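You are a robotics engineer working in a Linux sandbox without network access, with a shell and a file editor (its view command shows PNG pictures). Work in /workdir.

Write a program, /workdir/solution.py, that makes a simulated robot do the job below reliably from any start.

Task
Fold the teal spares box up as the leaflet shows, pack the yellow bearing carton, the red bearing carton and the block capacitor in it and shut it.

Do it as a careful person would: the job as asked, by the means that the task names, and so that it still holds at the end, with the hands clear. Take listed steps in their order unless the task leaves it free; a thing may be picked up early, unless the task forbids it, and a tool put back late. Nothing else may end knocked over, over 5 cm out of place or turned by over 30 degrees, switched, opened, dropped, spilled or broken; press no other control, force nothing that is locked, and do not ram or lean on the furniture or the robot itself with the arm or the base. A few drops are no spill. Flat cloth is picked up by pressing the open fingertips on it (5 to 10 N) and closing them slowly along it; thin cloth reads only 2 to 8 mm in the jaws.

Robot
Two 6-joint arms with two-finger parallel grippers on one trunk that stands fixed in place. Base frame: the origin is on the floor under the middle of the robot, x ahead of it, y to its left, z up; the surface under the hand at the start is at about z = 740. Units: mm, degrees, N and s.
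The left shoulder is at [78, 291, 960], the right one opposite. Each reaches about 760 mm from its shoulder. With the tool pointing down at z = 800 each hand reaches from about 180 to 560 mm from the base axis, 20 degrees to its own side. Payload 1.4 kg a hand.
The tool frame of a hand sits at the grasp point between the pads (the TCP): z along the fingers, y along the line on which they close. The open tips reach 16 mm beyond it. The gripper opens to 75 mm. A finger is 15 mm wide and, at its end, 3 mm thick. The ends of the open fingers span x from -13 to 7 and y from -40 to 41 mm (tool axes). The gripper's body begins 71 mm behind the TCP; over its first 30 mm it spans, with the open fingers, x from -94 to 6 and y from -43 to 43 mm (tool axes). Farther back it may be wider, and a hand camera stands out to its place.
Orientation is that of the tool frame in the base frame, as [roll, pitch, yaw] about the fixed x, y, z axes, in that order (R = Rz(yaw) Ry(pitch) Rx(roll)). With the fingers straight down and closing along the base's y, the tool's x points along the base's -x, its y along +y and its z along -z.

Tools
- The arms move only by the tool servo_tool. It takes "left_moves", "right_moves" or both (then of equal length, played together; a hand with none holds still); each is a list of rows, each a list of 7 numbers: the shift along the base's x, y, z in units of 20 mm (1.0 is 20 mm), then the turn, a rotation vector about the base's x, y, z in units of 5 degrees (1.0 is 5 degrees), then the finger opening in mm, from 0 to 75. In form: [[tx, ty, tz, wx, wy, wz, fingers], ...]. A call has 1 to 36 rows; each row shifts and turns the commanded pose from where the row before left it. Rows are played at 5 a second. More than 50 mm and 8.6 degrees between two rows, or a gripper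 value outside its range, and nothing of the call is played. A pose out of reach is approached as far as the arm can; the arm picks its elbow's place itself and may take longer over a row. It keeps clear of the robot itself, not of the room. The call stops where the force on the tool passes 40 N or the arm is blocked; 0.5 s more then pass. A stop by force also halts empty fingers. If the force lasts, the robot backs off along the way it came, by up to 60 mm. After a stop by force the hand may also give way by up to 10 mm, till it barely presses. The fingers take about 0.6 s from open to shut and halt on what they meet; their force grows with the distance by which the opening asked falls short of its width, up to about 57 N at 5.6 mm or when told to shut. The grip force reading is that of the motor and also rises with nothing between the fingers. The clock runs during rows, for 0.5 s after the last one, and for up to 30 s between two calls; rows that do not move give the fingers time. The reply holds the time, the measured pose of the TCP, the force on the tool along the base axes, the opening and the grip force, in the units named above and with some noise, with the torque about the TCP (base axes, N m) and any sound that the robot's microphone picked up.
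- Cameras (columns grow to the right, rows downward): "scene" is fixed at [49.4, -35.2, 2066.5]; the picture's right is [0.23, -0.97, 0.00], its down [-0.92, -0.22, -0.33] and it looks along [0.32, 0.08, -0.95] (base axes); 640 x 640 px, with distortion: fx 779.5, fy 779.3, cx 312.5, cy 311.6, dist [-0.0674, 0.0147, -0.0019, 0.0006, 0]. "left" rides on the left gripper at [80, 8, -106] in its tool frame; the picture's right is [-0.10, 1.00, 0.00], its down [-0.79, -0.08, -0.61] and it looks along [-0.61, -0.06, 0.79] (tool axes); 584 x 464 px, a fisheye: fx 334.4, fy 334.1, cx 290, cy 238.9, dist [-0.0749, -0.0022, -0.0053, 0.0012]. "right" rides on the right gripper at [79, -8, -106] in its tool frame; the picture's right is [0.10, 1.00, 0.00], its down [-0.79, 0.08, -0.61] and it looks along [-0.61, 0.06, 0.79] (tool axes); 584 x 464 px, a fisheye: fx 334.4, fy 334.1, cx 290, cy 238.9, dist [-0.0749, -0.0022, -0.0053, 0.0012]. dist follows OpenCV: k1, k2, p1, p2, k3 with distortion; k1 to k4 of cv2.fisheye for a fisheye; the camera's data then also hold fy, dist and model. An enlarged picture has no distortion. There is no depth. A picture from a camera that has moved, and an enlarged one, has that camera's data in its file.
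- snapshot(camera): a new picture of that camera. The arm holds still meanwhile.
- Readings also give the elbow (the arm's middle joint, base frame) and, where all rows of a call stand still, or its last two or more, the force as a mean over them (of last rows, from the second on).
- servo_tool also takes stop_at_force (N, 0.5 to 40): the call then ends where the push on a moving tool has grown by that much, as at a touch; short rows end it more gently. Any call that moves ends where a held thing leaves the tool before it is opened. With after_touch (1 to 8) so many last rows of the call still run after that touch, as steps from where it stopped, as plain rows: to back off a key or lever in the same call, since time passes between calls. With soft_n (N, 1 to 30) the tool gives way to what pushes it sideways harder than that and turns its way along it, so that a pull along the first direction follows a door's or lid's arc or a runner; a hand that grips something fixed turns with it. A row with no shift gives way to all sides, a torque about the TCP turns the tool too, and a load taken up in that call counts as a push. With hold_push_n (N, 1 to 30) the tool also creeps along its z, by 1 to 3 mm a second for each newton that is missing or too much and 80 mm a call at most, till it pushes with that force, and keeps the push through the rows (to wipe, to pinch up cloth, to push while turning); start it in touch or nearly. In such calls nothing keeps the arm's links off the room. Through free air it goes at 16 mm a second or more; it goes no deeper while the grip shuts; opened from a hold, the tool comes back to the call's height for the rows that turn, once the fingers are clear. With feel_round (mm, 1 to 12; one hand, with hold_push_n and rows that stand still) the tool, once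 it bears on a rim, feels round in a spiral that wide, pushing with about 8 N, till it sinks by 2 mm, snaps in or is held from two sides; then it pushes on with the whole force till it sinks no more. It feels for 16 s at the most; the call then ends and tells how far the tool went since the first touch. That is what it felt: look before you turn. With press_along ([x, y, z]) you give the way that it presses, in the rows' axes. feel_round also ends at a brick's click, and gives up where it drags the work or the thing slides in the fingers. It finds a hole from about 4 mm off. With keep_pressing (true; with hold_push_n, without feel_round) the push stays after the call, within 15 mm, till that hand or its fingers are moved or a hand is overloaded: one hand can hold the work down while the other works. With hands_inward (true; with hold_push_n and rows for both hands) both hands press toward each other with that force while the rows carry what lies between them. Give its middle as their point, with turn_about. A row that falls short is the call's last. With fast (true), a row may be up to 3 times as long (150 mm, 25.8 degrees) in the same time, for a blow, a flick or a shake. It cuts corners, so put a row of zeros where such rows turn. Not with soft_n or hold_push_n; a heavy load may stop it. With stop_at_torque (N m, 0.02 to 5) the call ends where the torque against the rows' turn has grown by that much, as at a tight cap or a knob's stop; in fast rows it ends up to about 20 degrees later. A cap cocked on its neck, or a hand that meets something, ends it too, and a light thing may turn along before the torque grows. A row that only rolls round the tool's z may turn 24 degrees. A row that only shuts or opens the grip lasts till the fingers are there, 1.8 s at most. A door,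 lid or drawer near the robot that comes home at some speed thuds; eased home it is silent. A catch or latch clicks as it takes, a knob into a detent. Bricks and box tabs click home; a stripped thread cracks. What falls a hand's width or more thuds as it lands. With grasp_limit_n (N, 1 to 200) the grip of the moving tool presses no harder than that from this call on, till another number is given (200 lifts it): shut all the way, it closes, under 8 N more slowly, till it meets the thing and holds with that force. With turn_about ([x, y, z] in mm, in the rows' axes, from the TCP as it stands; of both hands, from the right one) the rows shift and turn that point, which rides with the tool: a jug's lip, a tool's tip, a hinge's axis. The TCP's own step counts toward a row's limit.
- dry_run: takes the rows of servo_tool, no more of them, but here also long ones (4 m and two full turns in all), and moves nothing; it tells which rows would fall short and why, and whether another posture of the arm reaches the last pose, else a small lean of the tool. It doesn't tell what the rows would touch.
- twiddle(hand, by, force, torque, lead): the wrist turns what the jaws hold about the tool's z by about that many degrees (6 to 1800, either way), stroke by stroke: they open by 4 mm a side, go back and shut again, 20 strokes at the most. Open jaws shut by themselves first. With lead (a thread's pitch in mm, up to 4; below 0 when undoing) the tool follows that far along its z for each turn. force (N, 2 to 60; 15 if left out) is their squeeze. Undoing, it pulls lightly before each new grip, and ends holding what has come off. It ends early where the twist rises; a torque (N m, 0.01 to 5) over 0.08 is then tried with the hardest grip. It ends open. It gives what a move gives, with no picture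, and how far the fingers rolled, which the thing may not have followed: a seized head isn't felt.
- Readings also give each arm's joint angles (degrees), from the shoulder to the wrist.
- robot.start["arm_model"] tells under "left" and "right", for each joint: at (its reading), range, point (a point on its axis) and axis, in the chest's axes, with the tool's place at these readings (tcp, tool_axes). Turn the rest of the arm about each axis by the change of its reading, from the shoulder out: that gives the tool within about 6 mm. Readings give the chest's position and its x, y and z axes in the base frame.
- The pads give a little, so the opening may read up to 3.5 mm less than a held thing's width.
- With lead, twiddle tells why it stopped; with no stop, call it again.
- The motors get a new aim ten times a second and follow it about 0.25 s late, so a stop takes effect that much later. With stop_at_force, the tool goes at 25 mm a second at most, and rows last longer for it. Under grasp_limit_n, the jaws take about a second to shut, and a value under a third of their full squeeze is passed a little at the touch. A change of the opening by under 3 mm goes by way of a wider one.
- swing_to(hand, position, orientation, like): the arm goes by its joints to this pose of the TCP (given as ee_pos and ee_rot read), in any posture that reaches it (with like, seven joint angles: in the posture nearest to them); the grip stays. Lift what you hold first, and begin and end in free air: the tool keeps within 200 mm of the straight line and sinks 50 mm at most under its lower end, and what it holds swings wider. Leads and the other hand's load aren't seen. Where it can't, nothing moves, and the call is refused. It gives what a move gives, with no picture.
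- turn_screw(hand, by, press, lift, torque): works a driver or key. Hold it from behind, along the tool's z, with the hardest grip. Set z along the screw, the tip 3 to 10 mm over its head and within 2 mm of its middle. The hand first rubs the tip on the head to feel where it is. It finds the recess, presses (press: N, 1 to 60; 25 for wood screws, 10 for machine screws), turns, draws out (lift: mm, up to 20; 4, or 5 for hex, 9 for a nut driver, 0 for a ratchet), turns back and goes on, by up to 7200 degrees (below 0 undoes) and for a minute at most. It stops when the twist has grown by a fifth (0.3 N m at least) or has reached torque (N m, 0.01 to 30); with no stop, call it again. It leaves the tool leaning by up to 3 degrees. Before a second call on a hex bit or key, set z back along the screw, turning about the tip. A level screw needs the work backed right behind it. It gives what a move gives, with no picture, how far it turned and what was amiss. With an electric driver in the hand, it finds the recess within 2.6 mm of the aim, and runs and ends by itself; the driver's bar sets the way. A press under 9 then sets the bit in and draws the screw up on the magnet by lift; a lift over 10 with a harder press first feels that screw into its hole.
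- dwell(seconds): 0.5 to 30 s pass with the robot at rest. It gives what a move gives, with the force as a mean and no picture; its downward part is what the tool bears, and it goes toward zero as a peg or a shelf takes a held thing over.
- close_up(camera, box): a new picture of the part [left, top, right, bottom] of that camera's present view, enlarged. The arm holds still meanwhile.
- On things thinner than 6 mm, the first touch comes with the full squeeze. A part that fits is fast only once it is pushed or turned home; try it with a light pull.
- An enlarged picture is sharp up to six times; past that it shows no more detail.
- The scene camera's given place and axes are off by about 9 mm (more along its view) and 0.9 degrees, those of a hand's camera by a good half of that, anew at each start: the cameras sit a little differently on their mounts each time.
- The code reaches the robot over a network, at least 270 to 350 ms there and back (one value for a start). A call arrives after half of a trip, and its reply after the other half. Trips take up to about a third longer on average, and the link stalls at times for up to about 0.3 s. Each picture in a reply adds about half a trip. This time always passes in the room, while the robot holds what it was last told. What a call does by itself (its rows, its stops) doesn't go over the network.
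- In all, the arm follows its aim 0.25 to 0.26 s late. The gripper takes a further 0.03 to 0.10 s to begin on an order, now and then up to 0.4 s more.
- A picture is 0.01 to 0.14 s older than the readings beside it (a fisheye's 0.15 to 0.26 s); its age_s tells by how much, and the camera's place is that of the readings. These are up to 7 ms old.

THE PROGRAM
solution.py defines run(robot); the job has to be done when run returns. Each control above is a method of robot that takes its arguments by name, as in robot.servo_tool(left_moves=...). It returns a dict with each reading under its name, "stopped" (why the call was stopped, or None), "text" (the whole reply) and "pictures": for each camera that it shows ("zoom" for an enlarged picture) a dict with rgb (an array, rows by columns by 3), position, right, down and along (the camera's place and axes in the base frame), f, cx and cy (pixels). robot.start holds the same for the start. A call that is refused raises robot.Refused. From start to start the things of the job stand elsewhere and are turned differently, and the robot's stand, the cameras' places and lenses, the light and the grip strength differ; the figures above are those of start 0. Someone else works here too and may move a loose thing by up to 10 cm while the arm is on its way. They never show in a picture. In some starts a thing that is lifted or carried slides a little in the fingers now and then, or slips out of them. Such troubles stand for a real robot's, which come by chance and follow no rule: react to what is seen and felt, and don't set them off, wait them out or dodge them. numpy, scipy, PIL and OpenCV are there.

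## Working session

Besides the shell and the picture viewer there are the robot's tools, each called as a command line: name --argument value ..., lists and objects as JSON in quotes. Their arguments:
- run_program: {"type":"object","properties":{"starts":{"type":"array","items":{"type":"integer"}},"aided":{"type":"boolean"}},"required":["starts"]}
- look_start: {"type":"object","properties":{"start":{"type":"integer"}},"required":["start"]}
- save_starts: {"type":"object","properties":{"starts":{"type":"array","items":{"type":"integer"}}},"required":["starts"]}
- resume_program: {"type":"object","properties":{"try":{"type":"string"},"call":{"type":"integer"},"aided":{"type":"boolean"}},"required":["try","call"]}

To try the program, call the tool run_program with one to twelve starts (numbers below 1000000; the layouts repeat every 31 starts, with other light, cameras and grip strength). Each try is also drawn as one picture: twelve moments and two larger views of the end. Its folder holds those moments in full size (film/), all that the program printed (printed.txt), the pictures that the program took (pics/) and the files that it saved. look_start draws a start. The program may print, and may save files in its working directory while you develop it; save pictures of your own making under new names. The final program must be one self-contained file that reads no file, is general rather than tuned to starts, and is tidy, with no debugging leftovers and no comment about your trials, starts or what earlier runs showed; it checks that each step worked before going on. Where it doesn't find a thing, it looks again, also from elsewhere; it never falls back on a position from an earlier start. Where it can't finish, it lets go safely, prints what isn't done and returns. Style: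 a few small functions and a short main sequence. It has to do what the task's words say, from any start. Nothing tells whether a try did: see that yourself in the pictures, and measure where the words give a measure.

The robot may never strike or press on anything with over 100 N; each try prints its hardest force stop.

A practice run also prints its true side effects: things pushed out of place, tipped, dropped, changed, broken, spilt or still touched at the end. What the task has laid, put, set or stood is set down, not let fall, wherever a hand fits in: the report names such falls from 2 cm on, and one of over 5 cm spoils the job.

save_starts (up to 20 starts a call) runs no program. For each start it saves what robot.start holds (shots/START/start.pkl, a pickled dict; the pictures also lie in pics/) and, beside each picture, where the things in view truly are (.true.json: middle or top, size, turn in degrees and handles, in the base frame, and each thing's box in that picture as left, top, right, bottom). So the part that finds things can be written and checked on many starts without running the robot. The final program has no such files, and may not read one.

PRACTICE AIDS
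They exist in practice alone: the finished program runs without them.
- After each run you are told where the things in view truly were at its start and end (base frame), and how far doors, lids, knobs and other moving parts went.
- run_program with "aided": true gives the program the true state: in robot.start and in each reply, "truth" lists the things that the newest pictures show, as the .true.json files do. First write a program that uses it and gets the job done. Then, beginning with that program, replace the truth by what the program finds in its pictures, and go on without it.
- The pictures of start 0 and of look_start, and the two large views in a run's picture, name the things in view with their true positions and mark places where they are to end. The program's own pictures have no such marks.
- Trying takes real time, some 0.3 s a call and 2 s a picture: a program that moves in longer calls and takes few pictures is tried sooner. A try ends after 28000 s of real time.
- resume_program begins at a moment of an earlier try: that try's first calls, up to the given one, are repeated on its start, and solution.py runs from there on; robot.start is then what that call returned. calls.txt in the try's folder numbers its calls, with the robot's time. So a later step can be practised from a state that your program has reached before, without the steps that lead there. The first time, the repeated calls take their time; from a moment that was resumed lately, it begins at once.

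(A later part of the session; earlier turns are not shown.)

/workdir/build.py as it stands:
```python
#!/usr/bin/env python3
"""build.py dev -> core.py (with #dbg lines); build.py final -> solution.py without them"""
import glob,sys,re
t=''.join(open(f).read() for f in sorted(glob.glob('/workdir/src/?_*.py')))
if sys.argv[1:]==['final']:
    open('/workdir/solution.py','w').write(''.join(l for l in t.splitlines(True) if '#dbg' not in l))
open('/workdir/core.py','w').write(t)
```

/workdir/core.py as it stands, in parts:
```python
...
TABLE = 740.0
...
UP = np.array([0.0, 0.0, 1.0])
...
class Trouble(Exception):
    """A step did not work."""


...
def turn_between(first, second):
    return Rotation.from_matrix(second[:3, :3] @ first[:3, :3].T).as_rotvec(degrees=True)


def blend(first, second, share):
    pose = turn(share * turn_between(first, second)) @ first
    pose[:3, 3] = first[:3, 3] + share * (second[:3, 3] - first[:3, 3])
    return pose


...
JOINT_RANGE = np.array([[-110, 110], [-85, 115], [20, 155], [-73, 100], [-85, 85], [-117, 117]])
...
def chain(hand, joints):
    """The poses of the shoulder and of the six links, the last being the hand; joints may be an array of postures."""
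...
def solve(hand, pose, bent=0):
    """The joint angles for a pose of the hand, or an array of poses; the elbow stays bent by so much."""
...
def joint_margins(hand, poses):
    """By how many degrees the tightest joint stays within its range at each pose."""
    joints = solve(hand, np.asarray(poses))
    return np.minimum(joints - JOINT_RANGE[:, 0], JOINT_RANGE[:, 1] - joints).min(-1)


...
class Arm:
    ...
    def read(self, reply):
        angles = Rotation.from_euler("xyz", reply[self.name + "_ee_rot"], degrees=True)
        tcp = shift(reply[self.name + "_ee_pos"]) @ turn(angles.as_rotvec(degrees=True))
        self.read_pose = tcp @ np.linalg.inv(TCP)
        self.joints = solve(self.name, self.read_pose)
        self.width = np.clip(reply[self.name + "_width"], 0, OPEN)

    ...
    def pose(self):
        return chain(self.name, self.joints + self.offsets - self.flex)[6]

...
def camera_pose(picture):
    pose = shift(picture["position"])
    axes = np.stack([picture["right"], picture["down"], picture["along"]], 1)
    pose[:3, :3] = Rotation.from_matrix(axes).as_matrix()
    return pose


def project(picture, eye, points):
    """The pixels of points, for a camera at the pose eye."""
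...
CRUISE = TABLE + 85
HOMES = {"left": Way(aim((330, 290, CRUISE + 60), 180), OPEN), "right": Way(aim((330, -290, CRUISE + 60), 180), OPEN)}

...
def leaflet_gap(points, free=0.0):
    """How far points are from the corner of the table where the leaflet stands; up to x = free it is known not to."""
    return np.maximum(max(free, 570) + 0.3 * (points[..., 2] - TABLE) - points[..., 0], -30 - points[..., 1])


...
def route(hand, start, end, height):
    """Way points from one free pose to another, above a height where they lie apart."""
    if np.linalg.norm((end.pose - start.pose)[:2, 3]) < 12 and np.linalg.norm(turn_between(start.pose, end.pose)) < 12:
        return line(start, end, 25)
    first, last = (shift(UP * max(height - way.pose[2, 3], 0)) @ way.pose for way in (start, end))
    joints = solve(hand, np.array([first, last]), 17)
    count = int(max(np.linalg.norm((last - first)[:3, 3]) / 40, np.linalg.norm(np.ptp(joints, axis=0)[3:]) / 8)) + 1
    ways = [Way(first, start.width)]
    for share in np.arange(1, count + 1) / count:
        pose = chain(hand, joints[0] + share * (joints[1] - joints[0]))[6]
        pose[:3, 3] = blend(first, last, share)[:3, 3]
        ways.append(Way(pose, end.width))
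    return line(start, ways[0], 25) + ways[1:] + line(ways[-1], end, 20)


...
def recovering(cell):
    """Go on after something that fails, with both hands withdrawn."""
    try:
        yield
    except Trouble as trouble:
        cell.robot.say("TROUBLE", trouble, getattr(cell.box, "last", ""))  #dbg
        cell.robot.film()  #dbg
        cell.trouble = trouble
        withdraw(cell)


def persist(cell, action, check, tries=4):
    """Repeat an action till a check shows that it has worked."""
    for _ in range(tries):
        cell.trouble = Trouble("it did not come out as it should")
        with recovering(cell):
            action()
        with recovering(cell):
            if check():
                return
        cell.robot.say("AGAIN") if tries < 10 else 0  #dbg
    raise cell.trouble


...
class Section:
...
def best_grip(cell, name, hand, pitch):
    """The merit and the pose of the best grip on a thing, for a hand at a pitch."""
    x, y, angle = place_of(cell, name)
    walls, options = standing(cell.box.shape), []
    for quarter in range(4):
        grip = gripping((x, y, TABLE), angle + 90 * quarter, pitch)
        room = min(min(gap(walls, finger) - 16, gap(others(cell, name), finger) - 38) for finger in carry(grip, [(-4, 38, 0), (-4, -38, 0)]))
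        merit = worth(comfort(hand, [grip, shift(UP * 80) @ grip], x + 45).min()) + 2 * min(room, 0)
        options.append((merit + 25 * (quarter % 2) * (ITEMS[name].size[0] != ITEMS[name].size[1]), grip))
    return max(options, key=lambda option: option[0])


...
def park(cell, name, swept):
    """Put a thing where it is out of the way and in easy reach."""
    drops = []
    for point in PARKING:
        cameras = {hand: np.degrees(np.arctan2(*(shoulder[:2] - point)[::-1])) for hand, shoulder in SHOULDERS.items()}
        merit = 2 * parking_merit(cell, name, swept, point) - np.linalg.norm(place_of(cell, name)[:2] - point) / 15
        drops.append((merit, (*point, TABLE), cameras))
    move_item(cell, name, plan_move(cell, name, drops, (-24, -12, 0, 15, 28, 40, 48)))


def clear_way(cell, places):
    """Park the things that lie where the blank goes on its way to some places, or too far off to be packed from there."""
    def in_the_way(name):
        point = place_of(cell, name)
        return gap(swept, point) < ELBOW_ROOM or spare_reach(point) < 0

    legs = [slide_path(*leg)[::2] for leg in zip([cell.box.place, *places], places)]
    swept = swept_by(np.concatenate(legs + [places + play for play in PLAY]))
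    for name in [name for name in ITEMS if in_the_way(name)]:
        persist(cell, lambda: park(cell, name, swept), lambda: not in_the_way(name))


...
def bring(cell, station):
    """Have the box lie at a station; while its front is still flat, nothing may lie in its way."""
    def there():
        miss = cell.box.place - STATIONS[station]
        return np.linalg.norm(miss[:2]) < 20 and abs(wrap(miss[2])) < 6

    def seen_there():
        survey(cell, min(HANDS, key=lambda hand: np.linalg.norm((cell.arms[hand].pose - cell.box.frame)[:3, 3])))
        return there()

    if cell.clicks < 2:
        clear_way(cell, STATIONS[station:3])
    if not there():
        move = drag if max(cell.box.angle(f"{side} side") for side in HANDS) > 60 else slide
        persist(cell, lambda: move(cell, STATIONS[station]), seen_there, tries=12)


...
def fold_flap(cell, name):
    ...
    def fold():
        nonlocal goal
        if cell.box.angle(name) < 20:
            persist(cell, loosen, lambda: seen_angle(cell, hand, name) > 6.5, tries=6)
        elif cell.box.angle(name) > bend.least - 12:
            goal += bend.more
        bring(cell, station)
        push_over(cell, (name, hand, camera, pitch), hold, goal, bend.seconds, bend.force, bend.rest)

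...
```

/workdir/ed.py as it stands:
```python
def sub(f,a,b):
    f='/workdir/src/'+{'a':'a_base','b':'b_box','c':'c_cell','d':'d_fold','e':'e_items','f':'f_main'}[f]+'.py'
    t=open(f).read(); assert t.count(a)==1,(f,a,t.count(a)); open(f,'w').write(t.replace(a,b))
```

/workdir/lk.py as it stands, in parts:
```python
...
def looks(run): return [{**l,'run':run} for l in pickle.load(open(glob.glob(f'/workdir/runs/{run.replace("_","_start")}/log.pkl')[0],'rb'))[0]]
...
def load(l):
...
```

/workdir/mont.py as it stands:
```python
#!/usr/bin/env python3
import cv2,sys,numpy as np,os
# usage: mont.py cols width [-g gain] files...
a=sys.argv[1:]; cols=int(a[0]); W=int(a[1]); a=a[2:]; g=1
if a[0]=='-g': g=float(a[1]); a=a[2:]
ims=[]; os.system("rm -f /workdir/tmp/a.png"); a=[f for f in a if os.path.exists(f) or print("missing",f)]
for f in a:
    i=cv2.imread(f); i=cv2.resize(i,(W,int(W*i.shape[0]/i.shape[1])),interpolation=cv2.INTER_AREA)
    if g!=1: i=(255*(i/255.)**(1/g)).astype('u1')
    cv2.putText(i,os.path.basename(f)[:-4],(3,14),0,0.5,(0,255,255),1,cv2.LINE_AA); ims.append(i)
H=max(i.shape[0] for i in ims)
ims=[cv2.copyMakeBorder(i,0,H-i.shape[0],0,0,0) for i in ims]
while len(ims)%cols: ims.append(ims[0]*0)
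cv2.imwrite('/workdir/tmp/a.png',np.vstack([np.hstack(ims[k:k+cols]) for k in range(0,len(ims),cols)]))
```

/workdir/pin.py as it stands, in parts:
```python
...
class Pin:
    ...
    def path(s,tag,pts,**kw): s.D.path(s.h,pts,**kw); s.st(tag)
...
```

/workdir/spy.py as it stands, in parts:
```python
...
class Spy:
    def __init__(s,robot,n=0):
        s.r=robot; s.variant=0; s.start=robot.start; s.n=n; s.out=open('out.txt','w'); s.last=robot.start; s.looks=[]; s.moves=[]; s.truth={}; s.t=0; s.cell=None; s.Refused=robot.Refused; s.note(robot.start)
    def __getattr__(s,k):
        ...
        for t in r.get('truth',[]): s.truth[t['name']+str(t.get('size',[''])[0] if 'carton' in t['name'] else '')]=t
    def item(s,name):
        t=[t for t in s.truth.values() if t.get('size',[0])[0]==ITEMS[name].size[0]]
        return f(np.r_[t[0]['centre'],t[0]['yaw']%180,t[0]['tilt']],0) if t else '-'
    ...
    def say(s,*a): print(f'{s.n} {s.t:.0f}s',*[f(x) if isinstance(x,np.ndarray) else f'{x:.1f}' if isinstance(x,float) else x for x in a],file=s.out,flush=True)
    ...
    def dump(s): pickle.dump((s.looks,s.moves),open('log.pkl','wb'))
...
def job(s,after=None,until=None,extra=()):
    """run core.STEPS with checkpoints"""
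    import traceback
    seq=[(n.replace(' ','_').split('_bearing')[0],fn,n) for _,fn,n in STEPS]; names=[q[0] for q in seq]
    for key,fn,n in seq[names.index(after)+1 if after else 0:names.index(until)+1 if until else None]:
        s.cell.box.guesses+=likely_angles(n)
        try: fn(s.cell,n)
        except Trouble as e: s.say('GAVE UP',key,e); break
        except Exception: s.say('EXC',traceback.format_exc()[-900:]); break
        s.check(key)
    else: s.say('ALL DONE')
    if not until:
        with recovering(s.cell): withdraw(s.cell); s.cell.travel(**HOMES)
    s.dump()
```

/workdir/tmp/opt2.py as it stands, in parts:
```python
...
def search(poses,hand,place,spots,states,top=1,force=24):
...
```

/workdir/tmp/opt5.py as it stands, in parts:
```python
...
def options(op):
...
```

View /workdir/tmp/a.png

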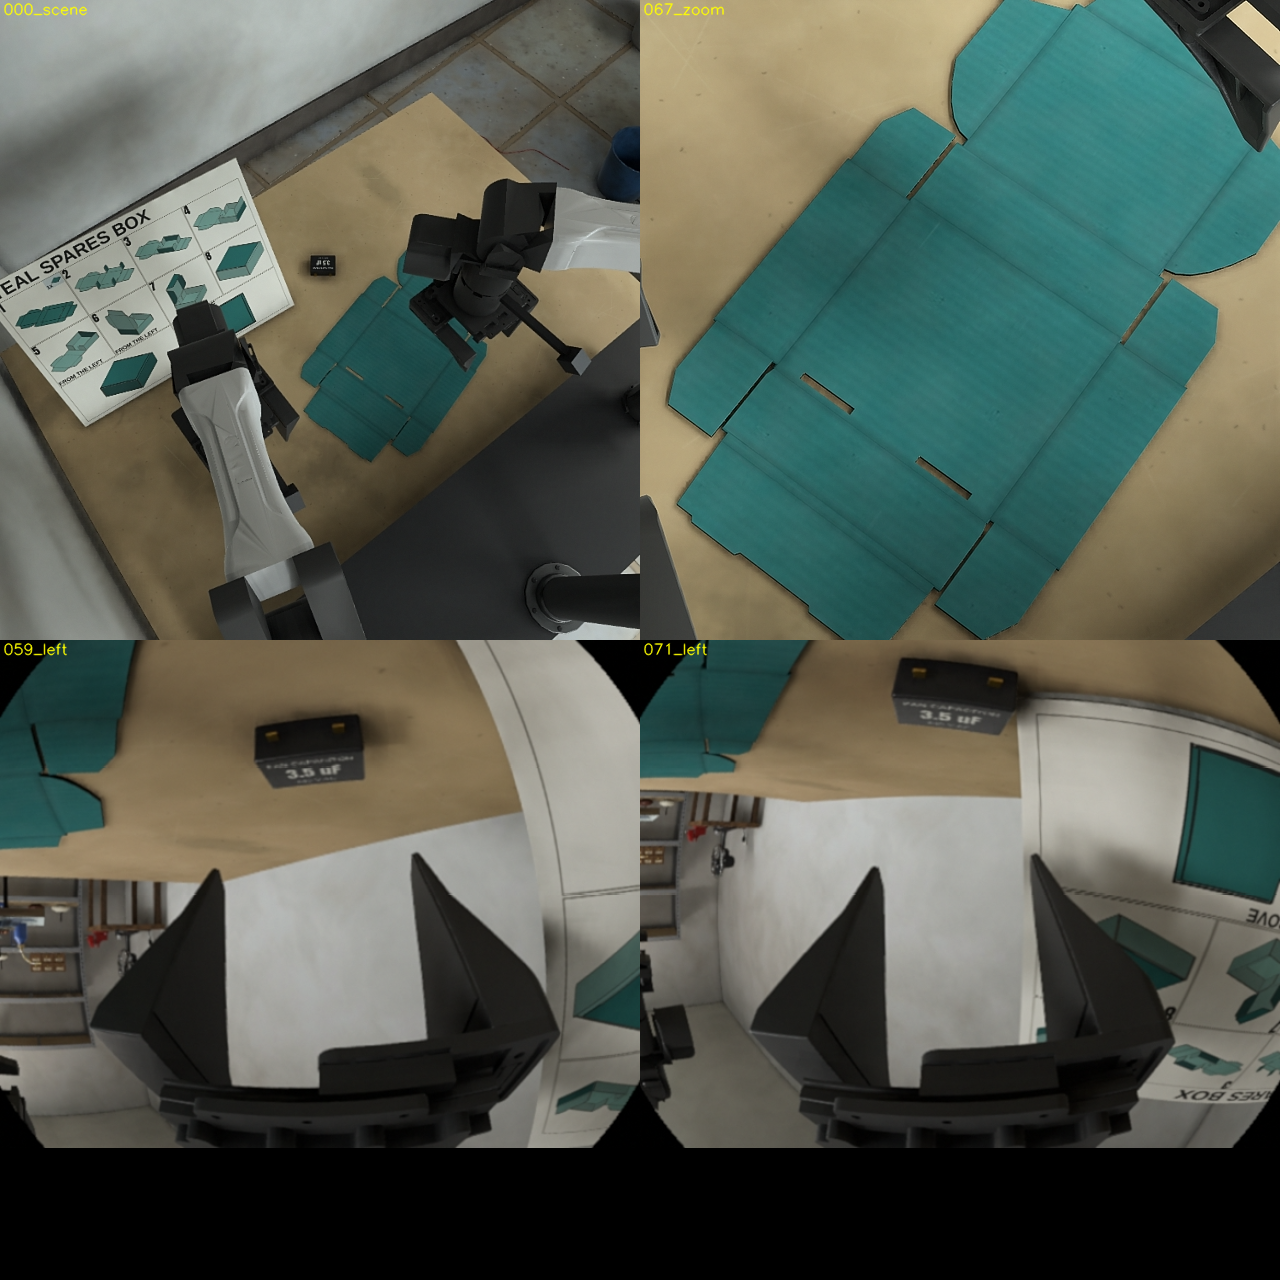

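```bash
cd /workdir; cat > tmp/leaf.py <<'EOF'
import pickle,sys,glob,re; sys.path.insert(0,'/workdir')
from spy import *
L={}
for fn in sorted(glob.glob('/workdir/runs/0[345]*_start*/log.pkl')):
    i=int(re.search(r'start(\d+)',fn).group(1))%31
    if i in L: continue
    try: looks,_=pickle.load(open(fn,'rb'))
    except Exception as e: continue
    if looks and 'box leaflet' in looks[-1].get('truth',{}): L[i]=looks[-1]['truth']['box leaflet']
pickle.dump(L,open('/workdir/tmp/leaf.pkl','wb'))
print(next(iter(L.values())))
for i in sorted(L): print(i,L[i]['centre'],L[i]['yaw'],L[i].get('tilt'),L[i].get('size'))
EOF
python3 tmp/leaf.py
```

```text
{'name': 'box leaflet', 'centre': [723.0, 302.0, 873.0], 'size': [420.0, 193.0, 265.0], 'yaw': -92.0, 'tilt': 0, 'foot_top_z': [740.0, 1005.0]}
0 [712.0, 352.0, 873.0] -88.0 0 [420.0, 193.0, 265.0]
2 [674.0, 206.0, 873.0] -94.0 0 [420.0, 193.0, 265.0]
3 [796.0, 181.0, 873.0] -92.0 0 [420.0, 193.0, 265.0]
4 [704.0, 355.0, 873.0] -87.0 0 [420.0, 193.0, 265.0]
5 [686.0, 277.0, 873.0] -93.0 0 [420.0, 193.0, 265.0]
6 [699.0, 301.0, 873.0] -93.0 0 [420.0, 193.0, 265.0]
7 [783.0, 337.0, 873.0] -91.0 0 [420.0, 193.0, 265.0]
8 [753.0, 239.0, 873.0] -90.0 0 [420.0, 193.0, 265.0]
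9 [695.0, 235.0, 873.0] -89.0 0 [420.0, 193.0, 265.0]
10 [777.0, 183.0, 873.0] -97.0 0 [420.0, 193.0, 265.0]
11 [692.0, 326.0, 873.0] -93.0 0 [420.0, 193.0, 265.0]
12 [750.0, 293.0, 873.0] -88.0 0 [420.0, 193.0, 265.0]
13 [800.0, 294.0, 873.0] -91.0 0 [420.0, 193.0, 265.0]
14 [759.0, 232.0, 873.0] -89.0 0 [420.0, 193.0, 265.0]
15 [677.0, 246.0, 873.0] -81.0 0 [420.0, 193.0, 265.0]
16 [698.0, 338.0, 873.0] -88.0 0 [420.0, 193.0, 265.0]
17 [731.0, 243.0, 873.0] -92.0 0 [420.0, 193.0, 265.0]
19 [805.0, 347.0, 873.0] -88.0 0 [420.0, 193.0, 265.0]
20 [760.0, 318.0, 873.0] -80.0 0 [420.0, 193.0, 265.0]
21 [678.0, 330.0, 873.0] -89.0 0 [420.0, 193.0, 265.0]
22 [723.0, 302.0, 873.0] -92.0 0 [420.0, 193.0, 265.0]
23 [667.0, 217.0, 873.0] -90.0 0 [420.0, 193.0, 265.0]
24 [694.0, 341.0, 873.0] -91.0 0 [420.0, 193.0, 265.0]
25 [842.0, 286.0, 873.0] -86.0 0 [420.0, 193.0, 265.0]
26 [708.0, 232.0, 873.0] -80.0 0 [420.0, 193.0, 265.0]
27 [689.0, 237.0, 873.0] -91.0 0 [420.0, 193.0, 265.0]
28 [733.0, 287.0, 873.0] -73.0 0 [420.0, 193.0, 265.0]
29 [745.0, 250.0, 873.0] -90.0 0 [420.0, 193.0, 265.0]
30 [755.0, 234.0, 873.0] -90.0 0 [420.0, 193.0, 265.0]
```

```bash
cd /workdir; python3 - <<'EOF'
import sys,json; sys.path.insert(0,'/workdir')
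from spy import *
for n in ('059','071','076'):
    p=json.load(open(f'runs/051_start157/pics/{n}_left.json')); 
    if 'f' not in p: p['f']=p['fx']
    print(n,{k:np.round(v,2) if isinstance(v,list) else v for k,v in p.items() if k in('position','along','right')})
    print(project(p,camera_pose(p),np.array([[525,71,750],[563,3,740],[577,206,740],[595,-90,750.]])))
EOF
grep -n "snapshot\|close_up" runs/051_start157/calls.txt | sed -n 1,22p | tr '\n' ';'
```

```text
059 {'position': array([484.3,  15.5, 833.6]), 'right': array([0.7, 0.7, 0.1]), 'along': array([ 0.7, -0.7, -0.1])}
[[501.6 -64.4]
 [409.9 -32.8]
 [609.9  52.9]
 [288.2  96.1]]
071 {'position': array([417. , 164.5, 814.9]), 'right': array([ 0.6,  0.8, -0.1]), 'along': array([ 0.8, -0.6,  0.1])}
[[283.2  51.2]
 [240.2  77. ]
 [565.8  86.7]
 [193.8 113.6]]
076 {'position': array([472. , 211.6, 833.9]), 'right': array([0.9, 0.3, 0.1]), 'along': array([ 0.3, -0.9, -0.1])}
[[277.7  94.3]
 [296.5 130.9]
 [528.1 -24.5]
 [293.  177.2]]
4:4 6.7 s close_up;6:6 9.4 s close_up;7:7 10.0 s snapshot;10:10 17.7 s close_up;12:12 20.4 s close_up;13:13 21.0 s snapshot;14:14 23.3 s snapshot;15:15 24.1 s snapshot;17:17 28.0 s snapshot;19:19 30.2 s snapshot;21:21 33.6 s snapshot;23:23 39.5 s snapshot;32:32 59.9 s snapshot;34:34 67.0 s snapshot;43:43 88.0 s snapshot;45:45 93.9 s snapshot;51:51 108.2 s close_up;54:54 116.3 s snapshot;58:58 123.6 s snapshot;60:60 127.2 s snapshot;69:69 146.2 s snapshot;71:71 151.9 s snapshot;
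```

```bash
cd /workdir; python3 - <<'EOF'
import sys,json,pickle,glob; sys.path.insert(0,'/workdir')
from spy import *
looks,_=pickle.load(open('runs/051_start157/log.pkl','rb'))
last=None
for l in looks:
    t=l['truth'].get('box leaflet')
    if t!=last: print(l['n'],t); last=t
EOF
ls runs/051_start157 runs/051_start157/film; ./mont.py 3 430 runs/051_start157/pics/000_scene.png $(ls runs/051_start157/film/*.png | sed -n '2p;3p;12p')
```

```text
71 {'name': 'box leaflet', 'centre': [684.0, 274.0, 873.0], 'size': [420.0, 193.0, 265.0], 'yaw': -101.0, 'tilt': 0, 'foot_top_z': [740.0, 1005.0]}
runs/051_start157:
calls.txt
ck_block_capacitor.pkl
ck_box.pkl
ck_flap.pkl
ck_front_wall.pkl
ck_left_back_ear.pkl
ck_left_front_ear.pkl
ck_left_side.pkl
ck_left_wing.pkl
ck_lid.pkl
ck_red.pkl
ck_right_back_ear.pkl
ck_right_front_ear.pkl
ck_right_side.pkl
ck_right_wing.pkl
ck_yellow.pkl
film
film.png
log.pkl
out.txt
pics
printed.txt
solution.py

runs/051_start157/film:
00_0s.png
01_39s.png
02_81s.png
03_108s.png
04_166s.png
05_240s.png
06_344s.png
07_480s.png
08_664s.png
09_779s.png
10_916s.png
11_1053s.png
```

View /workdir/tmp/a.png

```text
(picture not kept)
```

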